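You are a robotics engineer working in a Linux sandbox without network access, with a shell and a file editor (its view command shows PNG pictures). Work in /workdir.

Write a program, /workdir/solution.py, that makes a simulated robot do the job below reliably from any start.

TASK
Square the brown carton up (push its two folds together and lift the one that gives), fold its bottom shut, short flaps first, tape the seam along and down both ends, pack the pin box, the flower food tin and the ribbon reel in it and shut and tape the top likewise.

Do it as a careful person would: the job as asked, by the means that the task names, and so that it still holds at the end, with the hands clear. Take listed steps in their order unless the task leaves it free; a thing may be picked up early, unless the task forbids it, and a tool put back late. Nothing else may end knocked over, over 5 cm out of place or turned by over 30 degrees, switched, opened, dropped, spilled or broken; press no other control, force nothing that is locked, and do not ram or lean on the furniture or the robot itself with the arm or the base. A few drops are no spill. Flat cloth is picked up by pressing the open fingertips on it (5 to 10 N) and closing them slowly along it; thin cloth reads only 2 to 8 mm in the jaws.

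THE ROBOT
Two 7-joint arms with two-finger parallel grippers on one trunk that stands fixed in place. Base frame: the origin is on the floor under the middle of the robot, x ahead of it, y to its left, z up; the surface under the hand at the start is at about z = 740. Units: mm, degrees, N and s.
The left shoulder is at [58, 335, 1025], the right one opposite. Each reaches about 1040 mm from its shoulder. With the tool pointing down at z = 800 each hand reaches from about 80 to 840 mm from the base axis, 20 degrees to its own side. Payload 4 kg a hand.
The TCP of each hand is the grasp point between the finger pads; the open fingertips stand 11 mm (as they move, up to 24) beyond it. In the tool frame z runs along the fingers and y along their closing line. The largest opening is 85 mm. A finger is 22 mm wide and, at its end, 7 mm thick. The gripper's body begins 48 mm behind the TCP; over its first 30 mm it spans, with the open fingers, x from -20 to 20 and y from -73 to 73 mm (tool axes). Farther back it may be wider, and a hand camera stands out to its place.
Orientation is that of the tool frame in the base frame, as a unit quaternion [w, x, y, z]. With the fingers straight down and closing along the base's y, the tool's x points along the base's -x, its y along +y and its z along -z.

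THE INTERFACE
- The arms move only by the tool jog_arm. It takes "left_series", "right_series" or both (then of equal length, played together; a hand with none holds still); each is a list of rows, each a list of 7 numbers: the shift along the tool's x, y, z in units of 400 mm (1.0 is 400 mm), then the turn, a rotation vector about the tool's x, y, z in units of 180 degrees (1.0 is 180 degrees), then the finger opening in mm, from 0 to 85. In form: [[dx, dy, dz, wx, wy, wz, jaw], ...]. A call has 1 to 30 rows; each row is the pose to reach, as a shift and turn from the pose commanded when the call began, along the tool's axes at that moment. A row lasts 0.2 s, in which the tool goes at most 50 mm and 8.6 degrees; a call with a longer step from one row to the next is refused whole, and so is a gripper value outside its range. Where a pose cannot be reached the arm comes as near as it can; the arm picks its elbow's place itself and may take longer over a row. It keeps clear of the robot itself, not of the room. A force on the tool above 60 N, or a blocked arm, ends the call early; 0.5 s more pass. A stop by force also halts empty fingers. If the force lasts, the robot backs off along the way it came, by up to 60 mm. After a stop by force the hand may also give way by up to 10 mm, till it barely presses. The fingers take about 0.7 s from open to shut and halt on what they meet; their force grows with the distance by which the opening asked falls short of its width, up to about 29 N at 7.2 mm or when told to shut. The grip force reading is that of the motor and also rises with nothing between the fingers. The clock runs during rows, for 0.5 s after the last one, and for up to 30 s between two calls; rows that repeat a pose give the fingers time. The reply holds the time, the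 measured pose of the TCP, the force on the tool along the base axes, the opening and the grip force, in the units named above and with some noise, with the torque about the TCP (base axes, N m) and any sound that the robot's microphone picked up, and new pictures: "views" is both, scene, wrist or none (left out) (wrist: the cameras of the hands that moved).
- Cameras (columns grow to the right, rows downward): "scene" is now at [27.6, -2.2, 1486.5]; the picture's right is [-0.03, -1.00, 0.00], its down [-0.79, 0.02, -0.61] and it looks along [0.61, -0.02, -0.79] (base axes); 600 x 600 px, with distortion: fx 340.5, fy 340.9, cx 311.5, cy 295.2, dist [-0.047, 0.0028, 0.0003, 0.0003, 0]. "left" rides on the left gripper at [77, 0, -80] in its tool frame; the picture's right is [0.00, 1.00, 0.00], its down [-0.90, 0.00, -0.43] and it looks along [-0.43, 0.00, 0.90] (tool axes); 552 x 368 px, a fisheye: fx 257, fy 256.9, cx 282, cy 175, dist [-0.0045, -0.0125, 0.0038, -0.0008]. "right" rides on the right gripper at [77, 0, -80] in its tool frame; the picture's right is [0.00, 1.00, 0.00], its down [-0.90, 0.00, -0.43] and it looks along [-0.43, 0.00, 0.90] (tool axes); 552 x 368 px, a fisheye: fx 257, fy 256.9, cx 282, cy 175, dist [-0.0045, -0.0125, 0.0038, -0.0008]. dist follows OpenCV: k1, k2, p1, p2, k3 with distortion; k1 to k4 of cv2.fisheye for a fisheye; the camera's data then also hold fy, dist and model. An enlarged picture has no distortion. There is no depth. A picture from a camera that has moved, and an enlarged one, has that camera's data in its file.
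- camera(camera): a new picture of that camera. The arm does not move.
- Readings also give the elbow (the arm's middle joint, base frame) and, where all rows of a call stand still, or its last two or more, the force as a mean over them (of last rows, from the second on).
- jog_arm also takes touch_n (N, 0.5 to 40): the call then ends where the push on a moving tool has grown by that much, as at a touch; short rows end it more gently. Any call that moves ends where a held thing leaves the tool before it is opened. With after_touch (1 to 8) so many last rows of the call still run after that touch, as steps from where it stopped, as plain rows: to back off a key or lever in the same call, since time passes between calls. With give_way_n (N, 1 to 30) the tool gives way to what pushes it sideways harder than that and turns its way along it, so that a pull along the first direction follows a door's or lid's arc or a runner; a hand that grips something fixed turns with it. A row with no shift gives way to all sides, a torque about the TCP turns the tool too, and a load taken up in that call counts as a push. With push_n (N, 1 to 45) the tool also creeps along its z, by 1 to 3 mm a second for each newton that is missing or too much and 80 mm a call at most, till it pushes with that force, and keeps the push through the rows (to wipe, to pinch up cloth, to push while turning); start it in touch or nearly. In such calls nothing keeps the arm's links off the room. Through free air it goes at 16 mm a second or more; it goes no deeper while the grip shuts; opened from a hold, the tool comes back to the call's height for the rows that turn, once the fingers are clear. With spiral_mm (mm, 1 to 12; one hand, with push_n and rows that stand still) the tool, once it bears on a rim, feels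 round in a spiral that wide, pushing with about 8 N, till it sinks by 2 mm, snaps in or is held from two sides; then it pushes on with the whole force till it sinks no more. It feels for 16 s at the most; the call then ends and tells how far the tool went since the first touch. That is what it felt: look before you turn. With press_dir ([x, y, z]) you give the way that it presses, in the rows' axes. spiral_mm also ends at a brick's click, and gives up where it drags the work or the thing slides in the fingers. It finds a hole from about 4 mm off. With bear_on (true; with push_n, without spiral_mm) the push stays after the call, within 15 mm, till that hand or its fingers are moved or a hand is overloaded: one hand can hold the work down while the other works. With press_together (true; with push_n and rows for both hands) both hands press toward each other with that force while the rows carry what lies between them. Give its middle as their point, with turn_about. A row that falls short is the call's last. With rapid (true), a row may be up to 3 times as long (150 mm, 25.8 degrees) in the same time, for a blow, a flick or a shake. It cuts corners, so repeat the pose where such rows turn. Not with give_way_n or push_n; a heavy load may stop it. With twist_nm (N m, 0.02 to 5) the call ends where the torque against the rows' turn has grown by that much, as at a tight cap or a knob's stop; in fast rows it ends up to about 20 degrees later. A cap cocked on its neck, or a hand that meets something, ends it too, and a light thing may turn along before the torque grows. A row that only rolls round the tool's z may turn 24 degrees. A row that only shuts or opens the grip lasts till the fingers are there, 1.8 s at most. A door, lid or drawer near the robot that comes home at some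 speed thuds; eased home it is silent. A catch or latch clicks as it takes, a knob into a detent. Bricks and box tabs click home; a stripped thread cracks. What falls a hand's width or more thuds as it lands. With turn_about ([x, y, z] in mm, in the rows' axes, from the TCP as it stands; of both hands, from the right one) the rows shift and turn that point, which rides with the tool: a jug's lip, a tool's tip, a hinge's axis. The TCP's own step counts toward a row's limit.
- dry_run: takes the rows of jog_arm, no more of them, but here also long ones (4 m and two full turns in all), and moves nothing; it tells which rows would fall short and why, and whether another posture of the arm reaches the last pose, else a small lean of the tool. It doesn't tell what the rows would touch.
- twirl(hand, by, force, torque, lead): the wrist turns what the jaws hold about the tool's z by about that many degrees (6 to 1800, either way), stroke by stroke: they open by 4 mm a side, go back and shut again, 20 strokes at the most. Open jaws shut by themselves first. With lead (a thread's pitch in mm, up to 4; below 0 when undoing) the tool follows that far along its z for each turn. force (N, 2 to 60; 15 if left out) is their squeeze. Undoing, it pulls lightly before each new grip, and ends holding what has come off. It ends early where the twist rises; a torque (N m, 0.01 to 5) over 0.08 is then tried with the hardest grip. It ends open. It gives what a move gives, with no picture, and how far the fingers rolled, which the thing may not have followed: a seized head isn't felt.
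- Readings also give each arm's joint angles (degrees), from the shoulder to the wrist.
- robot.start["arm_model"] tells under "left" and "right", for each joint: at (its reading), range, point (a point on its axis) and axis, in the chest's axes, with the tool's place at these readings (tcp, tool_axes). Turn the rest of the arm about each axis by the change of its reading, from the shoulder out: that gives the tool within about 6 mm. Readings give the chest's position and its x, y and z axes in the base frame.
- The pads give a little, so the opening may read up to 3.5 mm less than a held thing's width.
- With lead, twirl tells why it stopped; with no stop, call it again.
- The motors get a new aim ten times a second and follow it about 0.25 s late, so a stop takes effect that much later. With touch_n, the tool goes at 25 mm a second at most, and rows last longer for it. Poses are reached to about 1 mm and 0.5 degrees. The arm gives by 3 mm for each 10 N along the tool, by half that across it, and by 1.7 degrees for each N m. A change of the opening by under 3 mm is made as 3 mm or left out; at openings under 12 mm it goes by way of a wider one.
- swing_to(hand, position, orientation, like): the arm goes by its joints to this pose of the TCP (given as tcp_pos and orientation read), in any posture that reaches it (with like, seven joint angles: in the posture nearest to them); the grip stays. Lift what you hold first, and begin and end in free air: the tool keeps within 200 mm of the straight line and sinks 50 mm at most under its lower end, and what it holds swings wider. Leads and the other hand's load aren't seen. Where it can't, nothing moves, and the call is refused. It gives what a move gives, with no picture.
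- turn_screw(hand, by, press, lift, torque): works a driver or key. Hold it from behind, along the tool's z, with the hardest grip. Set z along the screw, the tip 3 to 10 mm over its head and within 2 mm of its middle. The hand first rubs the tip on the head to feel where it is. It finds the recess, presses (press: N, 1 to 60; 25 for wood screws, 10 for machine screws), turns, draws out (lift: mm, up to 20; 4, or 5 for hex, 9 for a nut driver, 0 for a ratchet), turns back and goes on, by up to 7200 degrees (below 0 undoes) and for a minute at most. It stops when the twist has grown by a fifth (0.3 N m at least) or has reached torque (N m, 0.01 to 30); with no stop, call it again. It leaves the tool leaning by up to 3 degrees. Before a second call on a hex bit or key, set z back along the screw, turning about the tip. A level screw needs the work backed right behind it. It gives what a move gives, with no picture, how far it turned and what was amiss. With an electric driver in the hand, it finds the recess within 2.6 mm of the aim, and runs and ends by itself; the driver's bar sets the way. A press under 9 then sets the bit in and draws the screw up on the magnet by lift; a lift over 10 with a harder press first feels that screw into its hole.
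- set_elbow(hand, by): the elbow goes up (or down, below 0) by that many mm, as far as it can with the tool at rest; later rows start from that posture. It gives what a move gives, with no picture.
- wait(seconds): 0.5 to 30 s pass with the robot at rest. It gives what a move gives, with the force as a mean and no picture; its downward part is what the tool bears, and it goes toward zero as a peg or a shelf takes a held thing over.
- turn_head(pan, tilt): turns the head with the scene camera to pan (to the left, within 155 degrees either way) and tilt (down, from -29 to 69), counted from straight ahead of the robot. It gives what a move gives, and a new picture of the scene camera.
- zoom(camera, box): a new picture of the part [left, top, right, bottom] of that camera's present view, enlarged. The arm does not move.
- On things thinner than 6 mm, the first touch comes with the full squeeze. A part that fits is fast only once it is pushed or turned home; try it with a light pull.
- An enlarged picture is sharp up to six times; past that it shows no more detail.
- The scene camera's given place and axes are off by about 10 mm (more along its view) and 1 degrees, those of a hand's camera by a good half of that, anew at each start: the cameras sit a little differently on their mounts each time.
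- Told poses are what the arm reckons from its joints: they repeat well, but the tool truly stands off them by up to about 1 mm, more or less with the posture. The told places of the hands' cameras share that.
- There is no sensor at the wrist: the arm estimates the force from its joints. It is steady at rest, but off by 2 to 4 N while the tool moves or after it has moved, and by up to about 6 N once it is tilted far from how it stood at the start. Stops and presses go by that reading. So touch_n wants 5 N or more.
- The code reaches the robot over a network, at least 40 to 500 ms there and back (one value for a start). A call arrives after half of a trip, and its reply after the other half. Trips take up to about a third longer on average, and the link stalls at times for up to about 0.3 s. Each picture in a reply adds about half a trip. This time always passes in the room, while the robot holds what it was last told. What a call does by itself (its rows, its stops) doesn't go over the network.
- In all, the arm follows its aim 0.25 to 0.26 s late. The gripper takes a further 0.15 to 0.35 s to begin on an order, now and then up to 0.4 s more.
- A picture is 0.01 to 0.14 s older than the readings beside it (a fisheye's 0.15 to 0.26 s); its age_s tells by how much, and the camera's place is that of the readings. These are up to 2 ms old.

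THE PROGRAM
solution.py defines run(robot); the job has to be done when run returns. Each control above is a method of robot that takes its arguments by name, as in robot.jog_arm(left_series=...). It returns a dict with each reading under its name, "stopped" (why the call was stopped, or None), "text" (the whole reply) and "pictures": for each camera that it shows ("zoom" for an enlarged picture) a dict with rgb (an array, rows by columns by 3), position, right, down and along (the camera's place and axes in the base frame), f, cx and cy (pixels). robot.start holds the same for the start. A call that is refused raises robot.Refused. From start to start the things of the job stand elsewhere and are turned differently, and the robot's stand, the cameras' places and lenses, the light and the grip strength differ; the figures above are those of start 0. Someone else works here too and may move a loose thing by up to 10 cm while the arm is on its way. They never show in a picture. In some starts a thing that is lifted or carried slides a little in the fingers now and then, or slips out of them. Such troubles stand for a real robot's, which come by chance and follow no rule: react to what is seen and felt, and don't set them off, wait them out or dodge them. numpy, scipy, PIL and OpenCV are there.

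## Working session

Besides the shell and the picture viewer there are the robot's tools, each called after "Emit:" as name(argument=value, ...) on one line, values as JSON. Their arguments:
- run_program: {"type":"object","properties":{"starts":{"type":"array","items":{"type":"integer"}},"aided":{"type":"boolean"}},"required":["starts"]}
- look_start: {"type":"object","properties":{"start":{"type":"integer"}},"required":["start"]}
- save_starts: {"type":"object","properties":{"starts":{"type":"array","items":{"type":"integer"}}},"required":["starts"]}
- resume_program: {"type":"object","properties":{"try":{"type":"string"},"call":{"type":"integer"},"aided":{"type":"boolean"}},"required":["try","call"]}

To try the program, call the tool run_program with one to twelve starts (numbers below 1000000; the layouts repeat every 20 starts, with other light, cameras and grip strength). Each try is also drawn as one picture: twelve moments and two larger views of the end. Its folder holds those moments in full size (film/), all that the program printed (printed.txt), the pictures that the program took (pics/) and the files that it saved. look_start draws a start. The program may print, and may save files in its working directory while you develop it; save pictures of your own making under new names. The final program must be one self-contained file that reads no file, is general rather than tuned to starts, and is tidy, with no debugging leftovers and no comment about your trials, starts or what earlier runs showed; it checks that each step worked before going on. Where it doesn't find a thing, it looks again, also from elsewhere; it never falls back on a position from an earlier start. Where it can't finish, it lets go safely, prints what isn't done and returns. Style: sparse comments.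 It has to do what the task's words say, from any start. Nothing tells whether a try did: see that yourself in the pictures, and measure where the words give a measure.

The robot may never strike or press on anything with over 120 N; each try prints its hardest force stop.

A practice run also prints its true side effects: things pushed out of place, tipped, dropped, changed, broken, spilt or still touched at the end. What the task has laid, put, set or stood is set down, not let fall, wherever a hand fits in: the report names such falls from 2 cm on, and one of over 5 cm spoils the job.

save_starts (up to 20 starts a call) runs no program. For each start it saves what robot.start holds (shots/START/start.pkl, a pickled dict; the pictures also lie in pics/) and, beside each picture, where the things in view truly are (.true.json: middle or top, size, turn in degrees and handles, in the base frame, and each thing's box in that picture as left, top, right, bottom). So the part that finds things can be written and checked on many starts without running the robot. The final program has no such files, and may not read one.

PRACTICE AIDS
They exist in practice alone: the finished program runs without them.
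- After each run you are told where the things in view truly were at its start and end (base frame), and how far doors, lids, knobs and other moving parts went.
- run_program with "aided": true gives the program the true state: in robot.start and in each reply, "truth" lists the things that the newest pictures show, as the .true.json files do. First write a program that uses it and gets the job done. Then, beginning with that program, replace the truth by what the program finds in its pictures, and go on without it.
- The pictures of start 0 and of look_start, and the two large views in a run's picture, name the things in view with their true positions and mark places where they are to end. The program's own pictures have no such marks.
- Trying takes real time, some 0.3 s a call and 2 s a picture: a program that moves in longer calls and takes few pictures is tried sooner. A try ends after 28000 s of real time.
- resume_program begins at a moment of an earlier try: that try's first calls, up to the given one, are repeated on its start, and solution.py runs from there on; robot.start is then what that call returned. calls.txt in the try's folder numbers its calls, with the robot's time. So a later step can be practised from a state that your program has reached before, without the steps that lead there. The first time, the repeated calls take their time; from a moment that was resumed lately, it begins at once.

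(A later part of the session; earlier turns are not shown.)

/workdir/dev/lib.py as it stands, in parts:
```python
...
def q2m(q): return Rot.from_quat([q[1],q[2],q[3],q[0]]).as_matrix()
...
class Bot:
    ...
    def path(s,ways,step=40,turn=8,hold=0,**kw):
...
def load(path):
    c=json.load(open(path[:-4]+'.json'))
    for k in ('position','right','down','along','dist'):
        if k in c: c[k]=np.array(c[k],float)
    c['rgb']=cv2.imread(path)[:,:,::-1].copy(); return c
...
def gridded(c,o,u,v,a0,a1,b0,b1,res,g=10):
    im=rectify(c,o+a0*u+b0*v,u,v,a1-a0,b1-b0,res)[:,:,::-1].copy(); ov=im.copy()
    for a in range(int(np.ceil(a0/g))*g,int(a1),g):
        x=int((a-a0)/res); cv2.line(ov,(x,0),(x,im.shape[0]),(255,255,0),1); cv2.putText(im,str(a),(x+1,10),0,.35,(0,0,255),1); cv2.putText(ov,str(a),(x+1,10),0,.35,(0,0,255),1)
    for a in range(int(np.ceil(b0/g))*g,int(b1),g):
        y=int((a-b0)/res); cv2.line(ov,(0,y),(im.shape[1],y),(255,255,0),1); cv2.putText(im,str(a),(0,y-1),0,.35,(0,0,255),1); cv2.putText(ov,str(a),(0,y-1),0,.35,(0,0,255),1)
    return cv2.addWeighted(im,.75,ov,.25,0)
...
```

```bash
cd /workdir; for r in 018 019 020 021 022; do echo "=== $r"; cat runs/${r}_start2/solution.py 2>/dev/null; cut -c1-200 runs/${r}_start2/printed.txt | head -30; done
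```

```text
=== 018
import sys,time; sys.path.insert(0,'/workdir/dev')
from lib import *
SIDE={'left':-1,'right':1}
def run(robot):
    b=Bot(robot); P=A(500,-130,880)
    O,R0=snap2(b,P,130); u,h,d=R0.T
    def pose(s,g,off=0,lam=20):
        f=Z*cos(g)-s*u*sin(g); n=s*u*cos(g)+Z*sin(g); r=np.interp(g,[90,135],[45,38])
        R=frame(-Z*cos(lam)-s*u*sin(lam),x=s*u)
        return O+s*u*100+Z*47+f*r+n*(3.5+off+11*abs(cos(g+lam)))-R[:,2]*ext(0),R,0
    def go(l,**kw): b.path({k:[pose(s,*w) for w in l] for k,s in SIDE.items()},**kw)
    b.path({k:[(b.p[k]+Z*100+s*u*30,),(b.p[k]+Z*130+s*u*50,down(-s*90),0),(b.p[k]+Z*130+s*u*50,down(-s*180)),(b.p[k]+Z*130+s*u*50,down(-s*270))] for k,s in SIDE.items()})
    go([(0,25)]); b.show()
    go([(g,) for g in range(0,46,5)],step=6,hold=2); b.show(45); snap2(b,P,130)
    go([(g,) for g in range(45,-1,-5)],step=6,hold=2); b.show(0); snap2(b,P,130)
    go([(g,) for g in range(0,91,5)],step=6,hold=2); b.show(90); snap2(b,P,130)
    go([(g,) for g in range(90,20,-5)],step=6,hold=2); b.show(20); snap2(b,P,130)
    go([(g,) for g in range(20,121,5)],step=6,hold=2); b.show(120); snap2(b,P,130)
    go([(g,) for g in range(120,136,5)],step=6,hold=2); b.show(135); snap2(b,P,130)
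    go([(g,) for g in range(135,40,-5)],step=6,hold=2); b.show(40)
    b.path({k:[(b.p[k]+Z*70+s*u*70,)] for k,s in SIDE.items()}); snap2(b,P,130)
      lw=88 lbf=0 rbf=0 fbf=0 bbf=0 ltf=0 rtf=0 btf=0 O[ 494 -128  861] u[   2 -100    0] h[   0    0 -100]
[129]  | l [492  20 976] F[ 0.4  0.1 -1.3] w0 | r [ 497 -275  977] F[ 0.  -0.5  1.2] w0
[133] 45 | l [494 -43 969] F[1.3 4.4 1.4] w0 | r [ 497 -213  970] F[ 0.9 -6.3  1.6] w0
      lw=88 lbf=41 rbf=41 fbf=0 bbf=0 ltf=0 rtf=0 ftf=0 btf=0 O[ 495 -127  861] u[   1 -100    0] h[   0    0 -100]
[136] 0 | l [492  -5 976] F[ 0.  -2.1 -0.8] w0 | r [ 497 -250  976] F[0.1 0.  0.2] w0
      lw=88 lbf=19 rbf=19 fbf=0 bbf=0 ltf=0 rtf=0 ftf=0 btf=0 O[ 495 -127  861] u[   2 -100    0] h[   0    0 -100]
[142] 90 | l [495 -64 941] F[2.1 3.7 5.6] w0 | r [ 497 -192  941] F[ 0.7 -3.4  5.5] w0
      lw=88 lbf=82 rbf=83 fbf=0 bbf=0 ltf=0 rtf=0 ftf=0 btf=0 O[ 495 -126  861] u[   1 -100    0] h[   0    0 -100]
[146] 20 | l [493 -28 977] F[ 1.2 -2.7 -1.7] w0 | r [ 497 -228  977] F[-0.5  1.3  0.5] w0
      lw=88 lbf=42 rbf=43 fbf=0 bbf=0 ltf=0 rtf=0 ftf=1 btf=0 O[ 495 -126  861] u[   1 -100    0] h[   0    0 -100]
[152] 120 | l [494 -63 924] F[ 3.2 -3.4  5.3] w0 | r [ 496 -193  923] F[ 0.2 -0.6  6. ] w0
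      lw=88 lbf=109 rbf=111 fbf=0 bbf=0 ltf=0 rtf=0 ftf=1 btf=0 O[ 495 -126  861] u[   1 -100    0] h[   0    0 -100]
[154] 135 | l [494 -59 916] F[ 2.  -4.5  3.7] w0 | r [ 496 -197  915] F[0.  1.8 5.1] w0
      lw=88 lbf=123 rbf=125 fbf=0 bbf=0 ltf=0 rtf=0 ftf=1 btf=0 O[ 494 -126  861] u[   1 -100    0] h[   0    0 -100]
[160] 40 | l [494 -45 969] F[ 0.5 -2.5 -1.7] w0 | r [ 496 -210  969] F[0.2 0.3 2. ] w0
      lw=88 lbf=67 rbf=68 fbf=0 bbf=0 ltf=0 rtf=0 ftf=0 btf=0 O[ 495 -126  861] u[   1 -100    0] h[   0    0 -100]
=== 019
import sys,time; sys.path.insert(0,'/workdir/dev')
from lib import *
def run(robot):
    b=Bot(robot); P=A(500,-130,880)
    O,R0=snap2(b,P,130); u,h,d=R0.T
    def pose(s,g,off=0,lam=35):
        f=Z*cos(g)+s*d*sin(g)*-1; n=s*d*cos(g)+Z*sin(g); r=56
        R=frame(-Z*cos(lam)-s*u*sin(lam),x=s*u)
        return touch(R,0,O+s*d*70+Z*51+f*r+n*(3.5+off),n)
    def go(l,**kw): b.path({k:[pose(s,*w) for w in l] for k,s in SIDE.items()},**kw)
    b.path({k:[(pose(s,0,20)[0]+Z*45+s*u*60,pose(s,0)[1]),(pose(s,0,20)[0]+Z*45,),pose(s,0,20)] for k,s in SIDE.items()}); b.show(); snap2(b,P,130)
    go([(0,),(5,),(10,),(15,)],step=4,hold=2); b.show(15); snap2(b,P,130)
    go([(20,),(25,),(30,)],step=4,hold=2); b.show(30); snap2(b,P,130)
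    go([(g,) for g in range(35,61,5)],step=5,hold=2); b.show(60); snap2(b,P,130)
    go([(g,) for g in range(65,96,5)],step=5,hold=2); b.show(95); snap2(b,P,130)
    b.take(robot.wait(seconds=20)); b.show(); snap2(b,P,130)
    go([(g,) for g in range(95,30,-5)],step=6,hold=2); b.show(30)
    b.path({k:[(b.p[k]+Z*70+s*u*120,)] for k,s in SIDE.items()}); snap2(b,P,130)
      lw=88 lbf=67 rbf=68 fbf=0 bbf=0 ltf=0 rtf=0 ftf=0 btf=0 O[ 495 -126  861] u[   1 -100    0] h[   0    0 -100]
[165]  | l [ 395 -113  989] F[-0.1 -2.3  0.3] w0 | r [ 597 -138  988] F[ 0.  -0.1  0. ] w0
      lw=88 lbf=67 rbf=68 fbf=0 bbf=0 ltf=0 rtf=0 ftf=0 btf=0 O[ 495 -126  861] u[   1 -100    0] h[   0    0 -100]
[168] 15 | l [ 418 -115  989] F[-13.5   0.9  -0.5] w0 | r [ 571 -143  990] F[14.7 -2.3 -0.1] w0
      lw=89 lbf=67 rbf=68 fbf=7 bbf=7 ltf=0 rtf=0 ftf=0 btf=0 O[ 496 -131  862] u[  -4 -100    0] h[   2    0 -100]
[171] 30 | l [ 423 -117  989] F[-26.9   2.6   4.8] w0 | r [ 574 -148  989] F[26.6 -3.   0.7] w0
      lw=89 lbf=68 rbf=68 fbf=8 bbf=8 ltf=0 rtf=0 ftf=1 btf=0 O[ 498 -134  862] u[  -6 -100    0] h[   1    0 -100]
  ! stops so far: 1 // stopped in row 12 (left hand): the arm was blocked (hand on something outside); the commanded pose is now the measured one
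[175] 60 | l [ 419 -117  984] F[-1.2 -1.5 -2.6] w0 | r [ 570 -150  988] F[ 2.3 -0.6  0.3] w0 STOP stopped in row 12 (left hand): the arm was blocked (hand on something outside)
      lw=89 lbf=68 rbf=68 fbf=7 bbf=7 ltf=0 rtf=0 ftf=0 btf=0 O[ 494 -135  861] u[  -7 -100    0] h[   0    0 -100]
  ! stops so far: 2 // stopped in row 16 (left hand): the arm was blocked (hand on something outside); the commanded pose is now the measured one
[180] 95 | l [ 417 -115  976] F[-2.4  1.3 -2.4] w0 | r [ 570 -153  980] F[ 3.4 -2.   0.8] w0 STOP stopped in row 16 (left hand): the arm was blocked (hand on something outside)
      lw=89 lbf=68 rbf=69 fbf=8 bbf=7 ltf=0 rtf=0 ftf=1 btf=-1 O[ 494 -137  863] u[  -9 -100    0] h[   1    0 -100]
[201]  | l [ 417 -116  976] F[-2.4  0.1 -2.5] w0 | r [ 570 -154  980] F[ 2.6 -1.4  1. ] w0
      lw=89 lbf=69 rbf=69 fbf=8 bbf=7 ltf=0 rtf=0 ftf=1 btf=-1 O[ 494 -137  863] u[  -9 -100    0] h[   1    0 -100]
  ! stops so far: 3 // stopped in row 11 (left hand): the arm was blocked (hand on something outside); the commanded pose is now the measured one
[204] 30 | l [ 397 -113  975] F[ 0.5 -0.1  3.3] w0 | r [ 550 -156  975] F[ 2.4 -4.1  7.3] w0 STOP stopped in row 11 (left hand): the arm was blocked (hand on something outside)
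  ! stops so far: 3
      lw=88 lbf=67 rbf=68 fbf=1 bbf=1 ltf=0 rtf=0 ftf=6 btf=-5 O[ 474 -133  861] u[-47 -88   0] h[   0    0 -100]
=== 020
import sys,time; sys.path.insert(0,'/workdir/dev')
from lib import *
def run(robot):
    b=Bot(robot); P=A(500,-130,880)
    O,R0=snap2(b,P,130); u,h,d=R0.T
    def pose(s,g,off=0):
        lam=np.interp(g,[100,150],[20,10])
        f=Z*cos(g)-s*u*sin(g); n=s*u*cos(g)+Z*sin(g); r=48
        R=frame(-Z*cos(lam)-s*u*sin(lam),x=s*u)
        return touch(R,0,O+s*u*100+Z*47+f*r+n*(3.5+off),n)
    def go(l,**kw): b.path({k:[pose(s,*w) for w in l] for k,s in SIDE.items()},**kw)
    go([(50,10)])
    go([(g,) for g in range(50,126,5)],step=8,hold=2); b.show(125); snap2(b,P,130)
    b.take(robot.wait(seconds=20)); b.show()
    go([(g,) for g in range(125,50,-5)],step=10,hold=2); snap2(b,P,130,'rel')
    go([(g,) for g in range(50,146,5)],step=8,hold=2); b.show(145); snap2(b,P,130)
    go([(g,) for g in range(145,50,-5)],step=10,hold=2); snap2(b,P,130,'rel')
    go([(g,) for g in range(50,161,5)],step=8,hold=2); b.show(160); snap2(b,P,130)
    go([(g,) for g in range(160,50,-5)],step=10,hold=2)
    b.path({k:[(b.p[k]+Z*70+s*u*70,)] for k,s in SIDE.items()}); snap2(b,P,130,'rel')
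state /workdir/runs/019_start2/state_161.2.pkl
      lw=88 lbf=67 rbf=68 fbf=0 bbf=0 ltf=0 rtf=0 ftf=0 btf=0 O[ 495 -126  861] u[   1 -100    0] h[   0    0 -100]
[168] 125 | l [495 -68 915] F[ 0.9 -1.2  2.5] w0 | r [ 496 -186  914] F[0.6 0.2 4.9] w0
      lw=88 lbf=119 rbf=119 fbf=0 bbf=0 ltf=0 rtf=0 ftf=0 btf=0 O[ 495 -126  861] u[   1 -100    0] h[   0    0 -100]
[189]  | l [495 -68 915] F[ 1.  -1.3  2.2] w0 | r [ 496 -186  914] F[0.8 0.2 4.5] w0
    rel  lw=87 lbf=70 rbf=69 fbf=0 bbf=0 ltf=0 rtf=0 ftf=0 btf=0 O[ 495 -126  861] u[   2 -100    0] h[   0    0 -100]
[199] 145 | l [494 -62 902] F[ 0.2 -3.1  4.1] w0 | r [ 496 -192  902] F[0.3 1.3 4. ] w0
      lw=87 lbf=138 rbf=138 fbf=0 bbf=0 ltf=0 rtf=0 ftf=1 btf=0 O[ 495 -125  861] u[   1 -100    0] h[   0    0 -100]
    rel  lw=87 lbf=78 rbf=77 fbf=0 bbf=0 ltf=0 rtf=0 ftf=0 btf=0 O[ 494 -125  861] u[   2 -100    0] h[   0    0 -100]
[211] 160 | l [494 -53 893] F[-0.2 -3.5  2.2] w0 | r [ 497 -200  892] F[0.5 0.7 4.3] w0
      lw=87 lbf=155 rbf=153 fbf=0 bbf=0 ltf=0 rtf=0 ftf=0 btf=0 O[ 494 -125  861] u[   2 -100    0] h[   0    0 -100]
    rel  lw=87 lbf=87 rbf=86 fbf=0 bbf=0 ltf=0 rtf=0 ftf=0 btf=0 O[ 494 -125  861] u[   1 -100    0] h[   0    0 -100]
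=== 021
import sys,time; sys.path.insert(0,'/workdir/dev')
from lib import *
def run(robot):
    b=Bot(robot); P=A(500,-130,880)
    O,R0=snap2(b,P,130); u,h,d=R0.T
    def pose(s,g,off=0,lam=35):
        f=Z*cos(g)+s*d*sin(g)*-1; n=s*d*cos(g)+Z*sin(g); r=56
        R=frame(-Z*cos(lam)-s*u*sin(lam),x=s*u)
        return touch(R,0,O+s*d*70+Z*51+f*r+n*(3.5+off)-s*u*(6*sin(g)),n)
    def go(l,**kw): b.path({k:[pose(s,*w) for w in l] for k,s in SIDE.items()},**kw)
    b.path({k:[(pose(s,0,20)[0]+Z*45+s*u*60,pose(s,0)[1]),(pose(s,0,20)[0]+Z*45,),pose(s,0,20)] for k,s in SIDE.items()}); b.show()
    go([(g,) for g in range(0,31,5)],step=5,hold=2); b.show(30); snap2(b,P,130)
    go([(g,) for g in range(35,61,5)],step=5,hold=2); b.show(60); snap2(b,P,130)
    go([(g,) for g in range(65,91,5)],step=5,hold=2); b.show(90); snap2(b,P,130)
    go([(g,) for g in range(95,101,5)],step=5,hold=2); b.show(100); snap2(b,P,130)
    go([(g,) for g in range(95,30,-5)],step=6,hold=2); b.show(30)
    b.path({k:[(b.p[k]+Z*70+s*u*120,)] for k,s in SIDE.items()}); snap2(b,P,130)
      lw=87 lbf=87 rbf=86 fbf=0 bbf=0 ltf=0 rtf=0 ftf=0 btf=0 O[ 494 -125  861] u[   1 -100    0] h[   0    0 -100]
[222]  | l [ 394 -112  988] F[ 0.8 -0.9  0.2] w0 | r [ 596 -138  987] F[-0.8 -1.3 -0.9] w0
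[225] 30 | l [ 437 -116  986] F[-7.  -0.8 -1.8] w0 | r [ 552 -137  987] F[ 7.  -0.7 -0.4] w0
      lw=91 lbf=87 rbf=87 fbf=28 bbf=23 ltf=0 rtf=0 ftf=0 btf=0 O[ 492 -130  862] u[  -6 -100    0] h[   1    0 -100]
[229] 60 | l [ 463 -118  972] F[-5.6 -2.   2.9] w0 | r [ 526 -135  972] F[ 6.  -1.5  2.7] w0
      lw=91 lbf=88 rbf=88 fbf=56 bbf=48 ltf=0 rtf=0 ftf=1 btf=0 O[ 488 -131  861] u[  -7 -100    0] h[   0    0 -100]
[233] 90 | l [ 480 -119  944] F[-2.  -3.7  3.6] w0 | r [ 511 -134  944] F[ 2.1 -1.1  6.4] w0
      lw=91 lbf=89 rbf=89 fbf=85 bbf=85 ltf=0 rtf=0 ftf=2 btf=0 O[ 487 -130  861] u[  -7 -100    0] h[   0    0 -100]
[235] 100 | l [ 481 -119  939] F[-0.7 -2.3  7.7] w0 | r [ 511 -134  940] F[ 2.3 -2.4 12.4] w0
      lw=91 lbf=90 rbf=90 fbf=90 bbf=90 ltf=0 rtf=0 ftf=1 btf=0 O[ 487 -130  861] u[  -7 -100    0] h[   0    0 -100]
[239] 30 | l [ 446 -116  986] F[ 2.9 -1.  -2.8] w0 | r [ 544 -136  984] F[-0.4  0.1 -1. ] w0
      lw=91 lbf=87 rbf=87 fbf=49 bbf=48 ltf=0 rtf=0 ftf=2 btf=0 O[ 487 -129  861] u[  -6 -100    0] h[   0    0 -100]
=== 022
import sys,time; sys.path.insert(0,'/workdir/dev')
from steps import *
def run(robot):
    b=Bot(robot); P=A(500,-130,880)
    O,R0=snap2(b,P,130)
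    O1=A(490,-110,O[2])
    turn(b,O,R0[:,0],O1,10)
    O,s=stand(b,P)
    short_flaps(b,O,s,908); O,s=stand(b,P)
    long_flaps(b,O,s,908); O,s=stand(b,P)
    b.S['O'],b.S['s']=O,s
    take_gun(b,(536,-480),8)
    zt=915.5
    b.path({'left':[hold_pose(O,s,zt,75),hold_pose(O,s,zt,55)]})
    b.path({'left':[hold_pose(O,s,zt,-4)]},step=6,hold=3); b.show('hold'); stand(b,P)
    p,R,_=gun_pose(b,O,s,zt,-140,20,0); w=np.cross(Z,s)
    b.path({'right':[(p+w*220+Z*20,R),(p,R)]}); b.show(); print(b.joints('right'))
    b.cam('right'); b.cam('scene'); print(b.truth.get('red tape gun'))
state /workdir/runs/018_start2/state_117.6.pkl
      lw=88 lbf=0 rbf=0 fbf=0 bbf=0 ltf=0 rtf=0 btf=0 O[ 494 -128  861] u[   2 -100    0] h[   0    0 -100]
[126] pinch | r [ 496 -230  972] F[-0.5 -0.7  0.3] w4
[131] turned | r [591 -92 972] F[ 0.3 -2.5  1.1] w4
      lw=89 lbf=0 rbf=0 fbf=0 bbf=0 ltf=0 rtf=0 ftf=0 btf=0 O[ 490 -112  861] u[98 18  0] h[   0    0 -100]
  ! left hand out of reach, approached as far as the arm can: row 20 (row 20: the arm would meet the other arm; short by 13.0 mm and 4.0 degrees)
  ! right hand out of reach, approached as far as the arm can: row 2 (row 2: joint 6 at its end (1 is at the shoulder); short by 11.0 mm and 3.0 degrees)
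[141]  | l [ 353 -137  980] F[0.6 0.5 0.8] w0 | r [627 -87 990] F[ 0.6 -1.1  1.1] w0
[ 43.7  38.8 -41.5  75.   40.9  77.   81. ] [ 21.4  64.4  -5.   10.1   1.7 117.6 -13.1]
[148] short | l [ 417 -124  892] F[ 4.2 -0.8  3.5] w0 | r [562 -98 892] F[-1.8 -0.2  2.3] w0
      lw=89 lbf=149 rbf=161 fbf=0 bbf=0 ltf=0 rtf=0 ftf=0 btf=0 O[ 483 -113  861] u[98 19  0] h[   0    0 -100]
  ! right hand out of reach, approached as far as the arm can: row 3 (row 3: the arm would meet the other arm; short by 16.0 mm and 0.0 degrees)
      lw=88 lbf=81 rbf=88 fbf=0 bbf=0 ltf=0 rtf=0 ftf=0 btf=0 O[ 484 -113  861] u[98 19  0] h[   0    0 -100]
[159]  | l [463  -3 986] F[ 2.5 -1.8 -1.1] w0 | r [ 506 -223  986] F[ 0.7 -0.4  2.7] w0
[161] 30 | l [472 -45 980] F[-2.9  6.5 -0.1] w0 | r [ 499 -182  982] F[ 1.  -8.   5.4] w0
[165] long | l [478 -77 938] F[-0.2 -2.8  6.7] w0 | r [ 493 -150  939] F[ 0.9 -0.6  9.4] w0
      lw=89 lbf=90 rbf=90 fbf=90 bbf=90 ltf=0 rtf=0 ftf=1 btf=0 O[ 487 -113  861] u[99 16  0] h[   0    0 -100]
      lw=89 lbf=87 rbf=88 fbf=47 bbf=46 ltf=0 rtf=0 ftf=1 btf=0 O[ 486 -113  861] u[99 16  0] h[   0    0 -100]
[177] gun | r [ 491 -504  769] F[ 0.5 -2.   0.5] w22
[179] lifted | r [ 491 -504 1039] F[-0.1 -0.9 -3.6] w22
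[186] hold | l [ 457 -120  940] F[ 1.8  0.3 10.7] w58
      lw=89 lbf=89 rbf=89 fbf=82 bbf=83 ltf=0 rtf=0 ftf=0 btf=0 O[ 486 -113  861] u[99 16  0] h[   0    0 -100]
  ! right hand out of reach, approached as far as the arm can: row 5 (row 5: joint 6 at its end (1 is at the shoulder); short by 21.0 mm and 8.0 degrees)
[189]  | r [ 544 -450 1066] F[ 0.  -0.3 -3.6] w22
[-26.8  47.5 -20.4  38.1   0.3 117.4  -0.3]
{'name': 'red tape gun', 'centre': [591.0, -433.0, 1031.0], 'size': [307.0, 125.0, 58.0], 'yaw': 6.0, 'tilt': 54, 'foot_top_z': [880.0, 1181.0], 'handles': [[528.0, -455.0, 1098.0]]}
```

View /workdir/runs/033_start2/film.png

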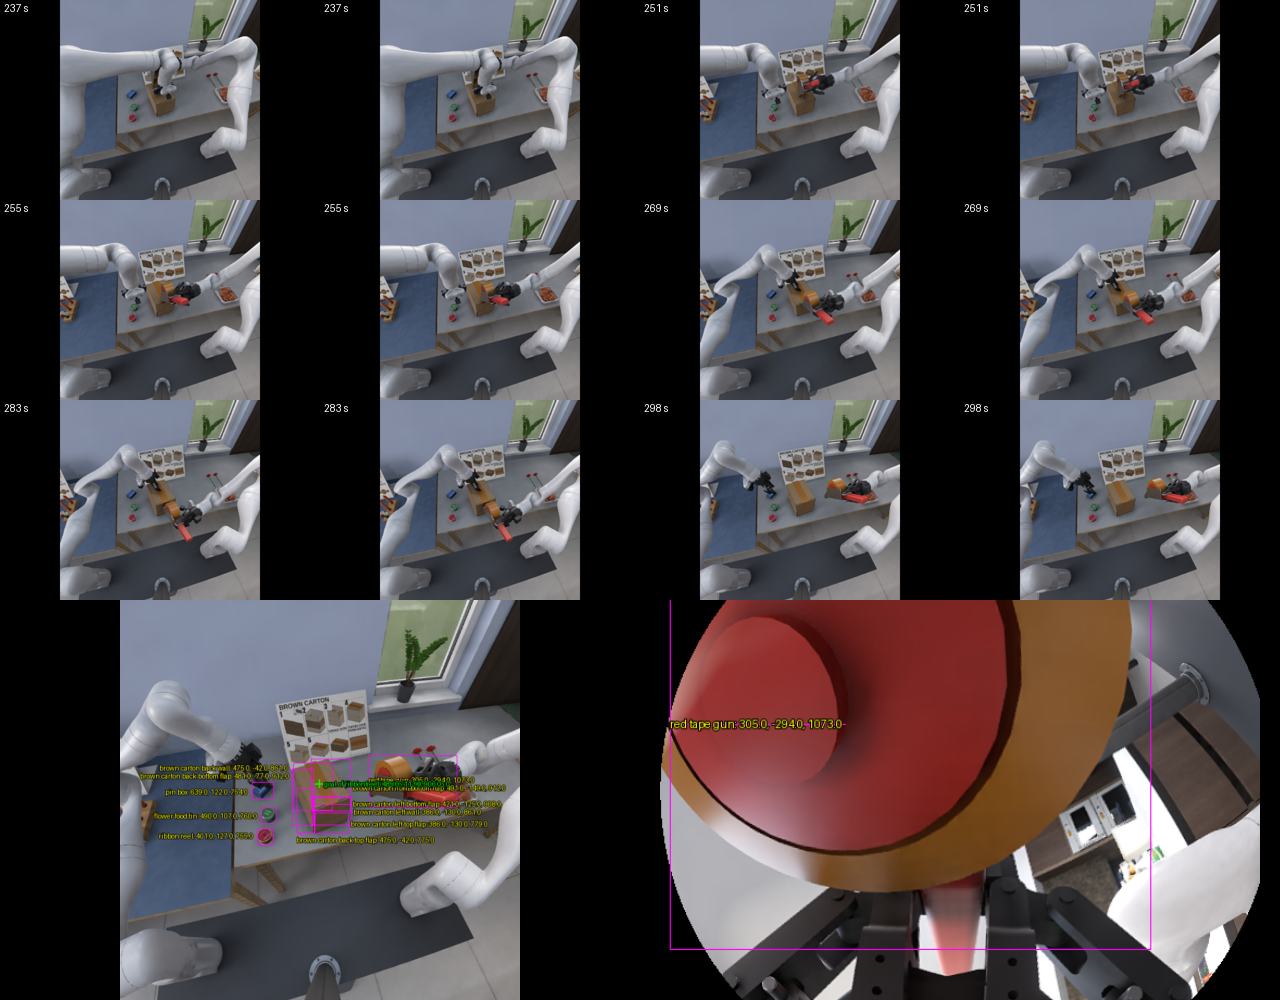

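```bash
cd /workdir; ls runs/035_start0/pics | grep png | tr '\n' ' '; cat runs/035_start0/pics/018_zoom.json | head -c 900; echo; cat > /tmp/a.py <<'E'
import sys; sys.path.insert(0,'/workdir/dev')
from lib import *
log=pickle.load(open('/workdir/runs/035_start0/log.pkl','rb'))
for l in log: print(l['tag'],{k:(v if k!='rgb' else v.shape) for k,v in l['cam'].items() if k in('f','cx','cy','fy')},list(l['truth'])[:3],l['r']['left_tcp_pos'],l['r']['left_gripper_width'])
l=[l for l in log if l['tag']=='gx'][0]; c=l['cam']
for k in ('position','right','down','along'): c[k]=np.array(c[k],float)
R=q2m(l['r']['left_orientation']); p=np.array(l['r']['left_tcp_pos'])
im=gridded(c,p-R[:,2]*13.5-R[:,1]*4.7,R[:,2],R[:,1],-130,40,-80,80,.17)
cv2.imwrite('/workdir/m.png',im)
print(json.load(open('/workdir/shots/0/pics/000_scene.true.json')) if os.path.exists('/workdir/shots/0/pics/000_scene.true.json') else os.listdir('/workdir/shots/0'))
E
python3 /tmp/a.py | cut -c1-2500; cat dev/mont.py
```

```text
000_left.png 000_right.png 000_scene.png 004_zoom.png 005_zoom.png 007_zoom.png 008_zoom.png 011_zoom.png 012_zoom.png 014_zoom.png 015_zoom.png 018_zoom.png 020_zoom.png 033_zoom.png {"position": [27.6, -2.2, 1486.5], "right": [-0.0255, -0.9997, 0.0], "down": [-0.7942, 0.0203, -0.6073], "along": [0.6071, -0.0155, -0.7945], "f": 1125.4, "cx": 325.1, "cy": 371.0, "age_s": 0.031}
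all {'f': 665.2, 'cx': 213.7, 'cy': 274.0} ['brown carton', 'pin box', 'inside'] [450.2, 299.7, 999.5] 0.0
flat {'f': 1190.4, 'cx': 209.4, 'cy': 176.9} ['brown carton', 'pin box', 'inside'] [450.2, 299.7, 999.5] 0.0
left {'f': 2025.6, 'cx': 644.3, 'cy': 481.2} ['brown carton', 'pin box', 'inside'] [620.2, 129.5, 849.6] 0.0
right {'f': 2003.9, 'cx': -344.8, 'cy': 497.9} ['brown carton', 'pin box', 'inside'] [620.2, 129.5, 849.6] 0.0
left {'f': 2031.0, 'cx': 501.2, 'cy': 79.1} ['brown carton', 'pin box', 'inside'] [420.0, 59.5, 850.4] 0.0
right {'f': 2005.6, 'cx': -333.3, 'cy': 98.4} ['brown carton', 'pin box', 'inside'] [420.0, 59.5, 850.4] 0.0
left {'f': 2025.6, 'cx': 650.2, 'cy': 475.2} ['brown carton', 'pin box', 'inside'] [479.7, 99.9, 1000.3] 0.0
right {'f': 1998.5, 'cx': -403.1, 'cy': 491.8} ['brown carton', 'pin box', 'inside'] [479.7, 99.9, 1000.3] 0.0
gx {'f': 1125.4, 'cx': 325.1, 'cy': 371.0} ['brown carton', 'pin box', 'inside'] [449.5, -100.3, 1000.0] 57.6
gy {'f': 1125.4, 'cx': 325.1, 'cy': 371.0} ['brown carton', 'pin box', 'inside'] [450.0, -100.1, 1000.5] 57.6
flat {'f': 1190.4, 'cx': 145.8, 'cy': 222.7} ['brown carton', 'pin box', 'inside'] [449.6, 299.9, 999.7] 0.0
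{'time_s': 0.0, 'things': [{'name': 'brown carton', 'centre': [439.0, -25.0, 742.0], 'size': [200.0, 101.0, 4.0], 'yaw': -52.0, 'tilt': 0, 'foot_top_z': [740.0, 743.0]}, {'name': 'pin box', 'centre': [419.0, 228.0, 754.0], 'size': [80.0, 50.0, 28.0], 'yaw': 4.0, 'tilt': 0, 'foot_top_z': [740.0, 768.0], 'box': [193, 328, 220, 363]}, {'name': 'brown carton inside', 'top': [404.0, -52.0, 813.0], 'size': [188.0, 128.0], 'yaw': -52.0}, {'name': 'flower food tin', 'centre': [679.0, 79.0, 760.0], 'size': [52.0, 52.0, 40.0], 'yaw': 15.0, 'tilt': 0, 'foot_top_z': [740.0, 780.0], 'box': [264, 254, 282, 277]}, {'name': 'ribbon reel', 'centre': [563.0, 179.0, 755.0], 'size': [54.0, 54.0, 30.0], 'yaw': -91.0, 'tilt': 0, 'foot_top_z': [740.0, 770.0], 'box': [224, 287, 245, 310]}, {'name': 'brown carton back wall', 'centre': [525.0, -135.0, 751.0], 'moves': 'turns', 'axis': [-0.79, -0.62, 0.0], 'pivot': [587.0, -213.0, 749.0], 'now': 178.0, 'shut_open': [90.0, 0.0], 'box': [309, 282, 390, 346]}, {'name': 'brown carton back bottom flap', 'centre': [457.0, -188.0, 751.0], 'handles': [[456.0, -230.0, 751.0]], 'moves': 'turns', 'axis': [0.62, -0.79, 0.0], 'pivot': [485.0, -166.0, 751.0], 'now': 0.0, 'shut_open': [90.0, 0.0], 'box': [336, 306, 408, 365]}, {'name': 'brown carton back top flap', 'centre': [593.0, -81.0, 751.0], 'handles': [[615.0, -64.0, 751.0]], 'moves': 'turns', 'axis': [-0.62, 0.79, 0.0], 'pivot': [565.0, -103.0, 751.0], 'now': 0.0, 'shut_open': [90.0, 0.0], 'box': [294, 268, 362, 317]}, {'name': 'brown carton front bottom flap', 'centre': [371.0, -78.0, 742.0], 'handles': [[329.0, -70.0, 742.0]], 'moves': 'turns', 'axis': [-0.62, 0.79, 0.0], 'pivot': [399.0, -56.0, 742.0], 'now': 0.0, 'shut_open': [90.0, 0.0], 'box': [291, 346, 370, 402]}, {'name': 'brown carton left bottom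 flap', 'centre': [355.0, -52.0, 748.0], 'handles': [[348.0, -87.0, 749.0]], 'moves': 'turns', 'axis': [0.62, -0.79, 0.03], 'pivot': [383.0, -30.0, 748.0], 'now': 0.0, 'shut_open': [90.0, 0.0], 'box': [290, 345, 352, 400]}, {'name': 'brown carton left wall', 'centre': [420.0, -1.0, 748.0], 'moves': 'turns', 'axis': [-0.79, -0.62, 0.0], 'pivot': [463.0, -56.0, 749.0], 'now': 2.0, 'shut_open': [90.0, 0.0], 'box': [266, 319, 333, 378]}, {'name': 'brown carton left top flap', 'centre': [485.0, 50.0, 748.0], 'handles': [[506.0, 67.0, 748.0]], 'moves': 'turns', 'axis': [-0.62, 0.79, -0.03], 'pivot': [457.0, 28.0, 748.0], 'now': 0.0, 'shut_open': [90.0, 0.0], 'box': [252, 302, 309, 348]}, {'name
import sys,cv2,numpy as np
def mont(files,cols,w,out='/workdir/m.png',label=True):
    ims=[]
    for f in files:
        im=cv2.imread(f) if isinstance(f,str) else f
        im=cv2.resize(im,(w,int(im.shape[0]*w/im.shape[1])),interpolation=cv2.INTER_AREA if im.shape[1]>w else cv2.INTER_CUBIC)
        if label and isinstance(f,str): cv2.putText(im,f.split('/')[-1][:-4],(3,13),0,.45,(0,255,255),1)
        ims.append(im)
    rows=[]
    for i in range(0,len(ims),cols):
        r=ims[i:i+cols]; H=max(x.shape[0] for x in r)
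        r=[np.pad(x,((0,H-x.shape[0]),(0,0),(0,0))) for x in r]; r+=[np.zeros_like(r[0])]*(cols-len(r))
        rows.append(np.hstack(r))
    cv2.imwrite(out,np.vstack(rows))
if __name__=='__main__': mont(sys.argv[3:],int(sys.argv[1]),int(sys.argv[2]))
```

View /workdir/m.png

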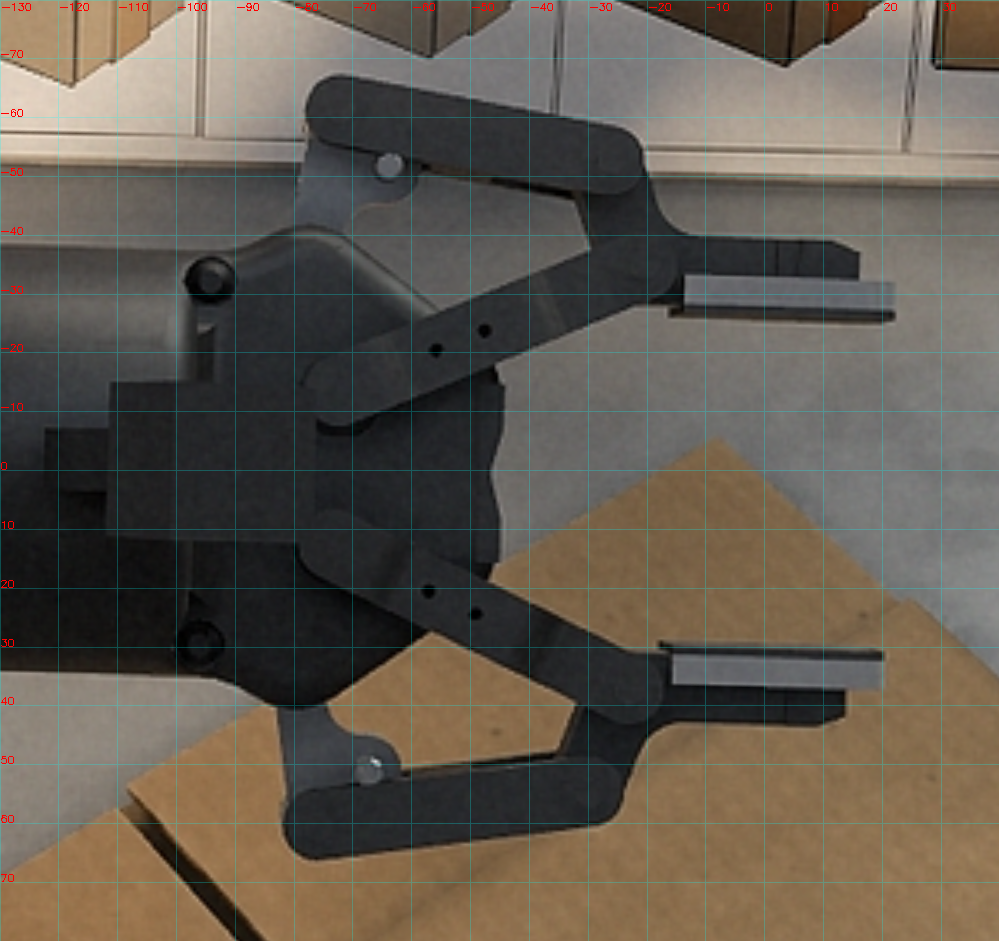

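```bash
cd /workdir; for r in 002_start0 003_start0 004_start0 005_start0 006_start2 023_start2 024_start2 025_start2 026_start2 027_start2 028_start2 029_start2 030_start2 031_start2 032_start2 033_start2 034_start2; do echo $r $(ls runs/$r/pics | grep png | tr '\n' ' '); done; python3 dev/mont.py 4 400 $(ls runs/00[23]_start0/pics/*zoom.png | head -8) $(ls runs/033_start2/pics/*zoom.png runs/034_start2/pics/*zoom.png| head -8)
```

```text
002_start0 000_left.png 000_right.png 000_scene.png
003_start0 000_left.png 000_right.png 000_scene.png 001_scene.png 002_zoom.png 003_right.png 004_zoom.png 006_zoom.png
004_start0 000_left.png 000_right.png 000_scene.png 003_right.png 007_scene.png 008_zoom.png 010_zoom.png 012_zoom.png 015_zoom.png 017_zoom.png 020_zoom.png
005_start0 000_left.png 000_right.png 000_scene.png 003_zoom.png 006_zoom.png 008_zoom.png 012_zoom.png 014_zoom.png 020_zoom.png
006_start2 000_left.png 000_right.png 000_scene.png 010_scene.png 011_zoom.png 022_zoom.png 026_zoom.png 031_zoom.png 035_zoom.png 039_zoom.png 041_zoom.png 044_zoom.png
023_start2 128_scene.png
024_start2 129_scene.png
025_start2 129_scene.png 133_scene.png 134_zoom.png 139_right.png 144_right.png 145_zoom.png
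026_start2 129_scene.png 134_scene.png 135_zoom.png 140_right.png 145_right.png 146_zoom.png
027_start2 117_zoom.png 121_right.png 124_right.png 126_right.png 131_right.png 134_right.png 136_right.png 139_right.png 144_right.png 147_right.png 149_right.png 152_right.png 156_right.png 159_right.png 162_right.png 164_right.png 168_right.png 172_right.png 174_right.png 176_right.png 181_right.png
028_start2 118_zoom.png 119_scene.png 120_zoom.png 130_right.png 135_zoom.png 144_right.png 145_zoom.png
029_start2 146_zoom.png 152_scene.png 153_zoom.png 159_zoom.png 163_zoom.png 170_zoom.png 172_zoom.png 173_right.png
030_start2 147_zoom.png 156_right.png 157_scene.png 158_zoom.png
031_start2 159_zoom.png 164_scene.png 165_zoom.png 169_zoom.png 180_zoom.png
032_start2 160_zoom.png 168_scene.png 169_zoom.png 179_zoom.png 188_zoom.png
033_start2 160_zoom.png 169_right.png 170_scene.png 171_zoom.png 181_right.png 189_right.png 194_zoom.png
034_start2 196_zoom.png 198_right.png 200_right.png 205_left.png 207_scene.png 208_zoom.png 219_zoom.png 230_zoom.png
```

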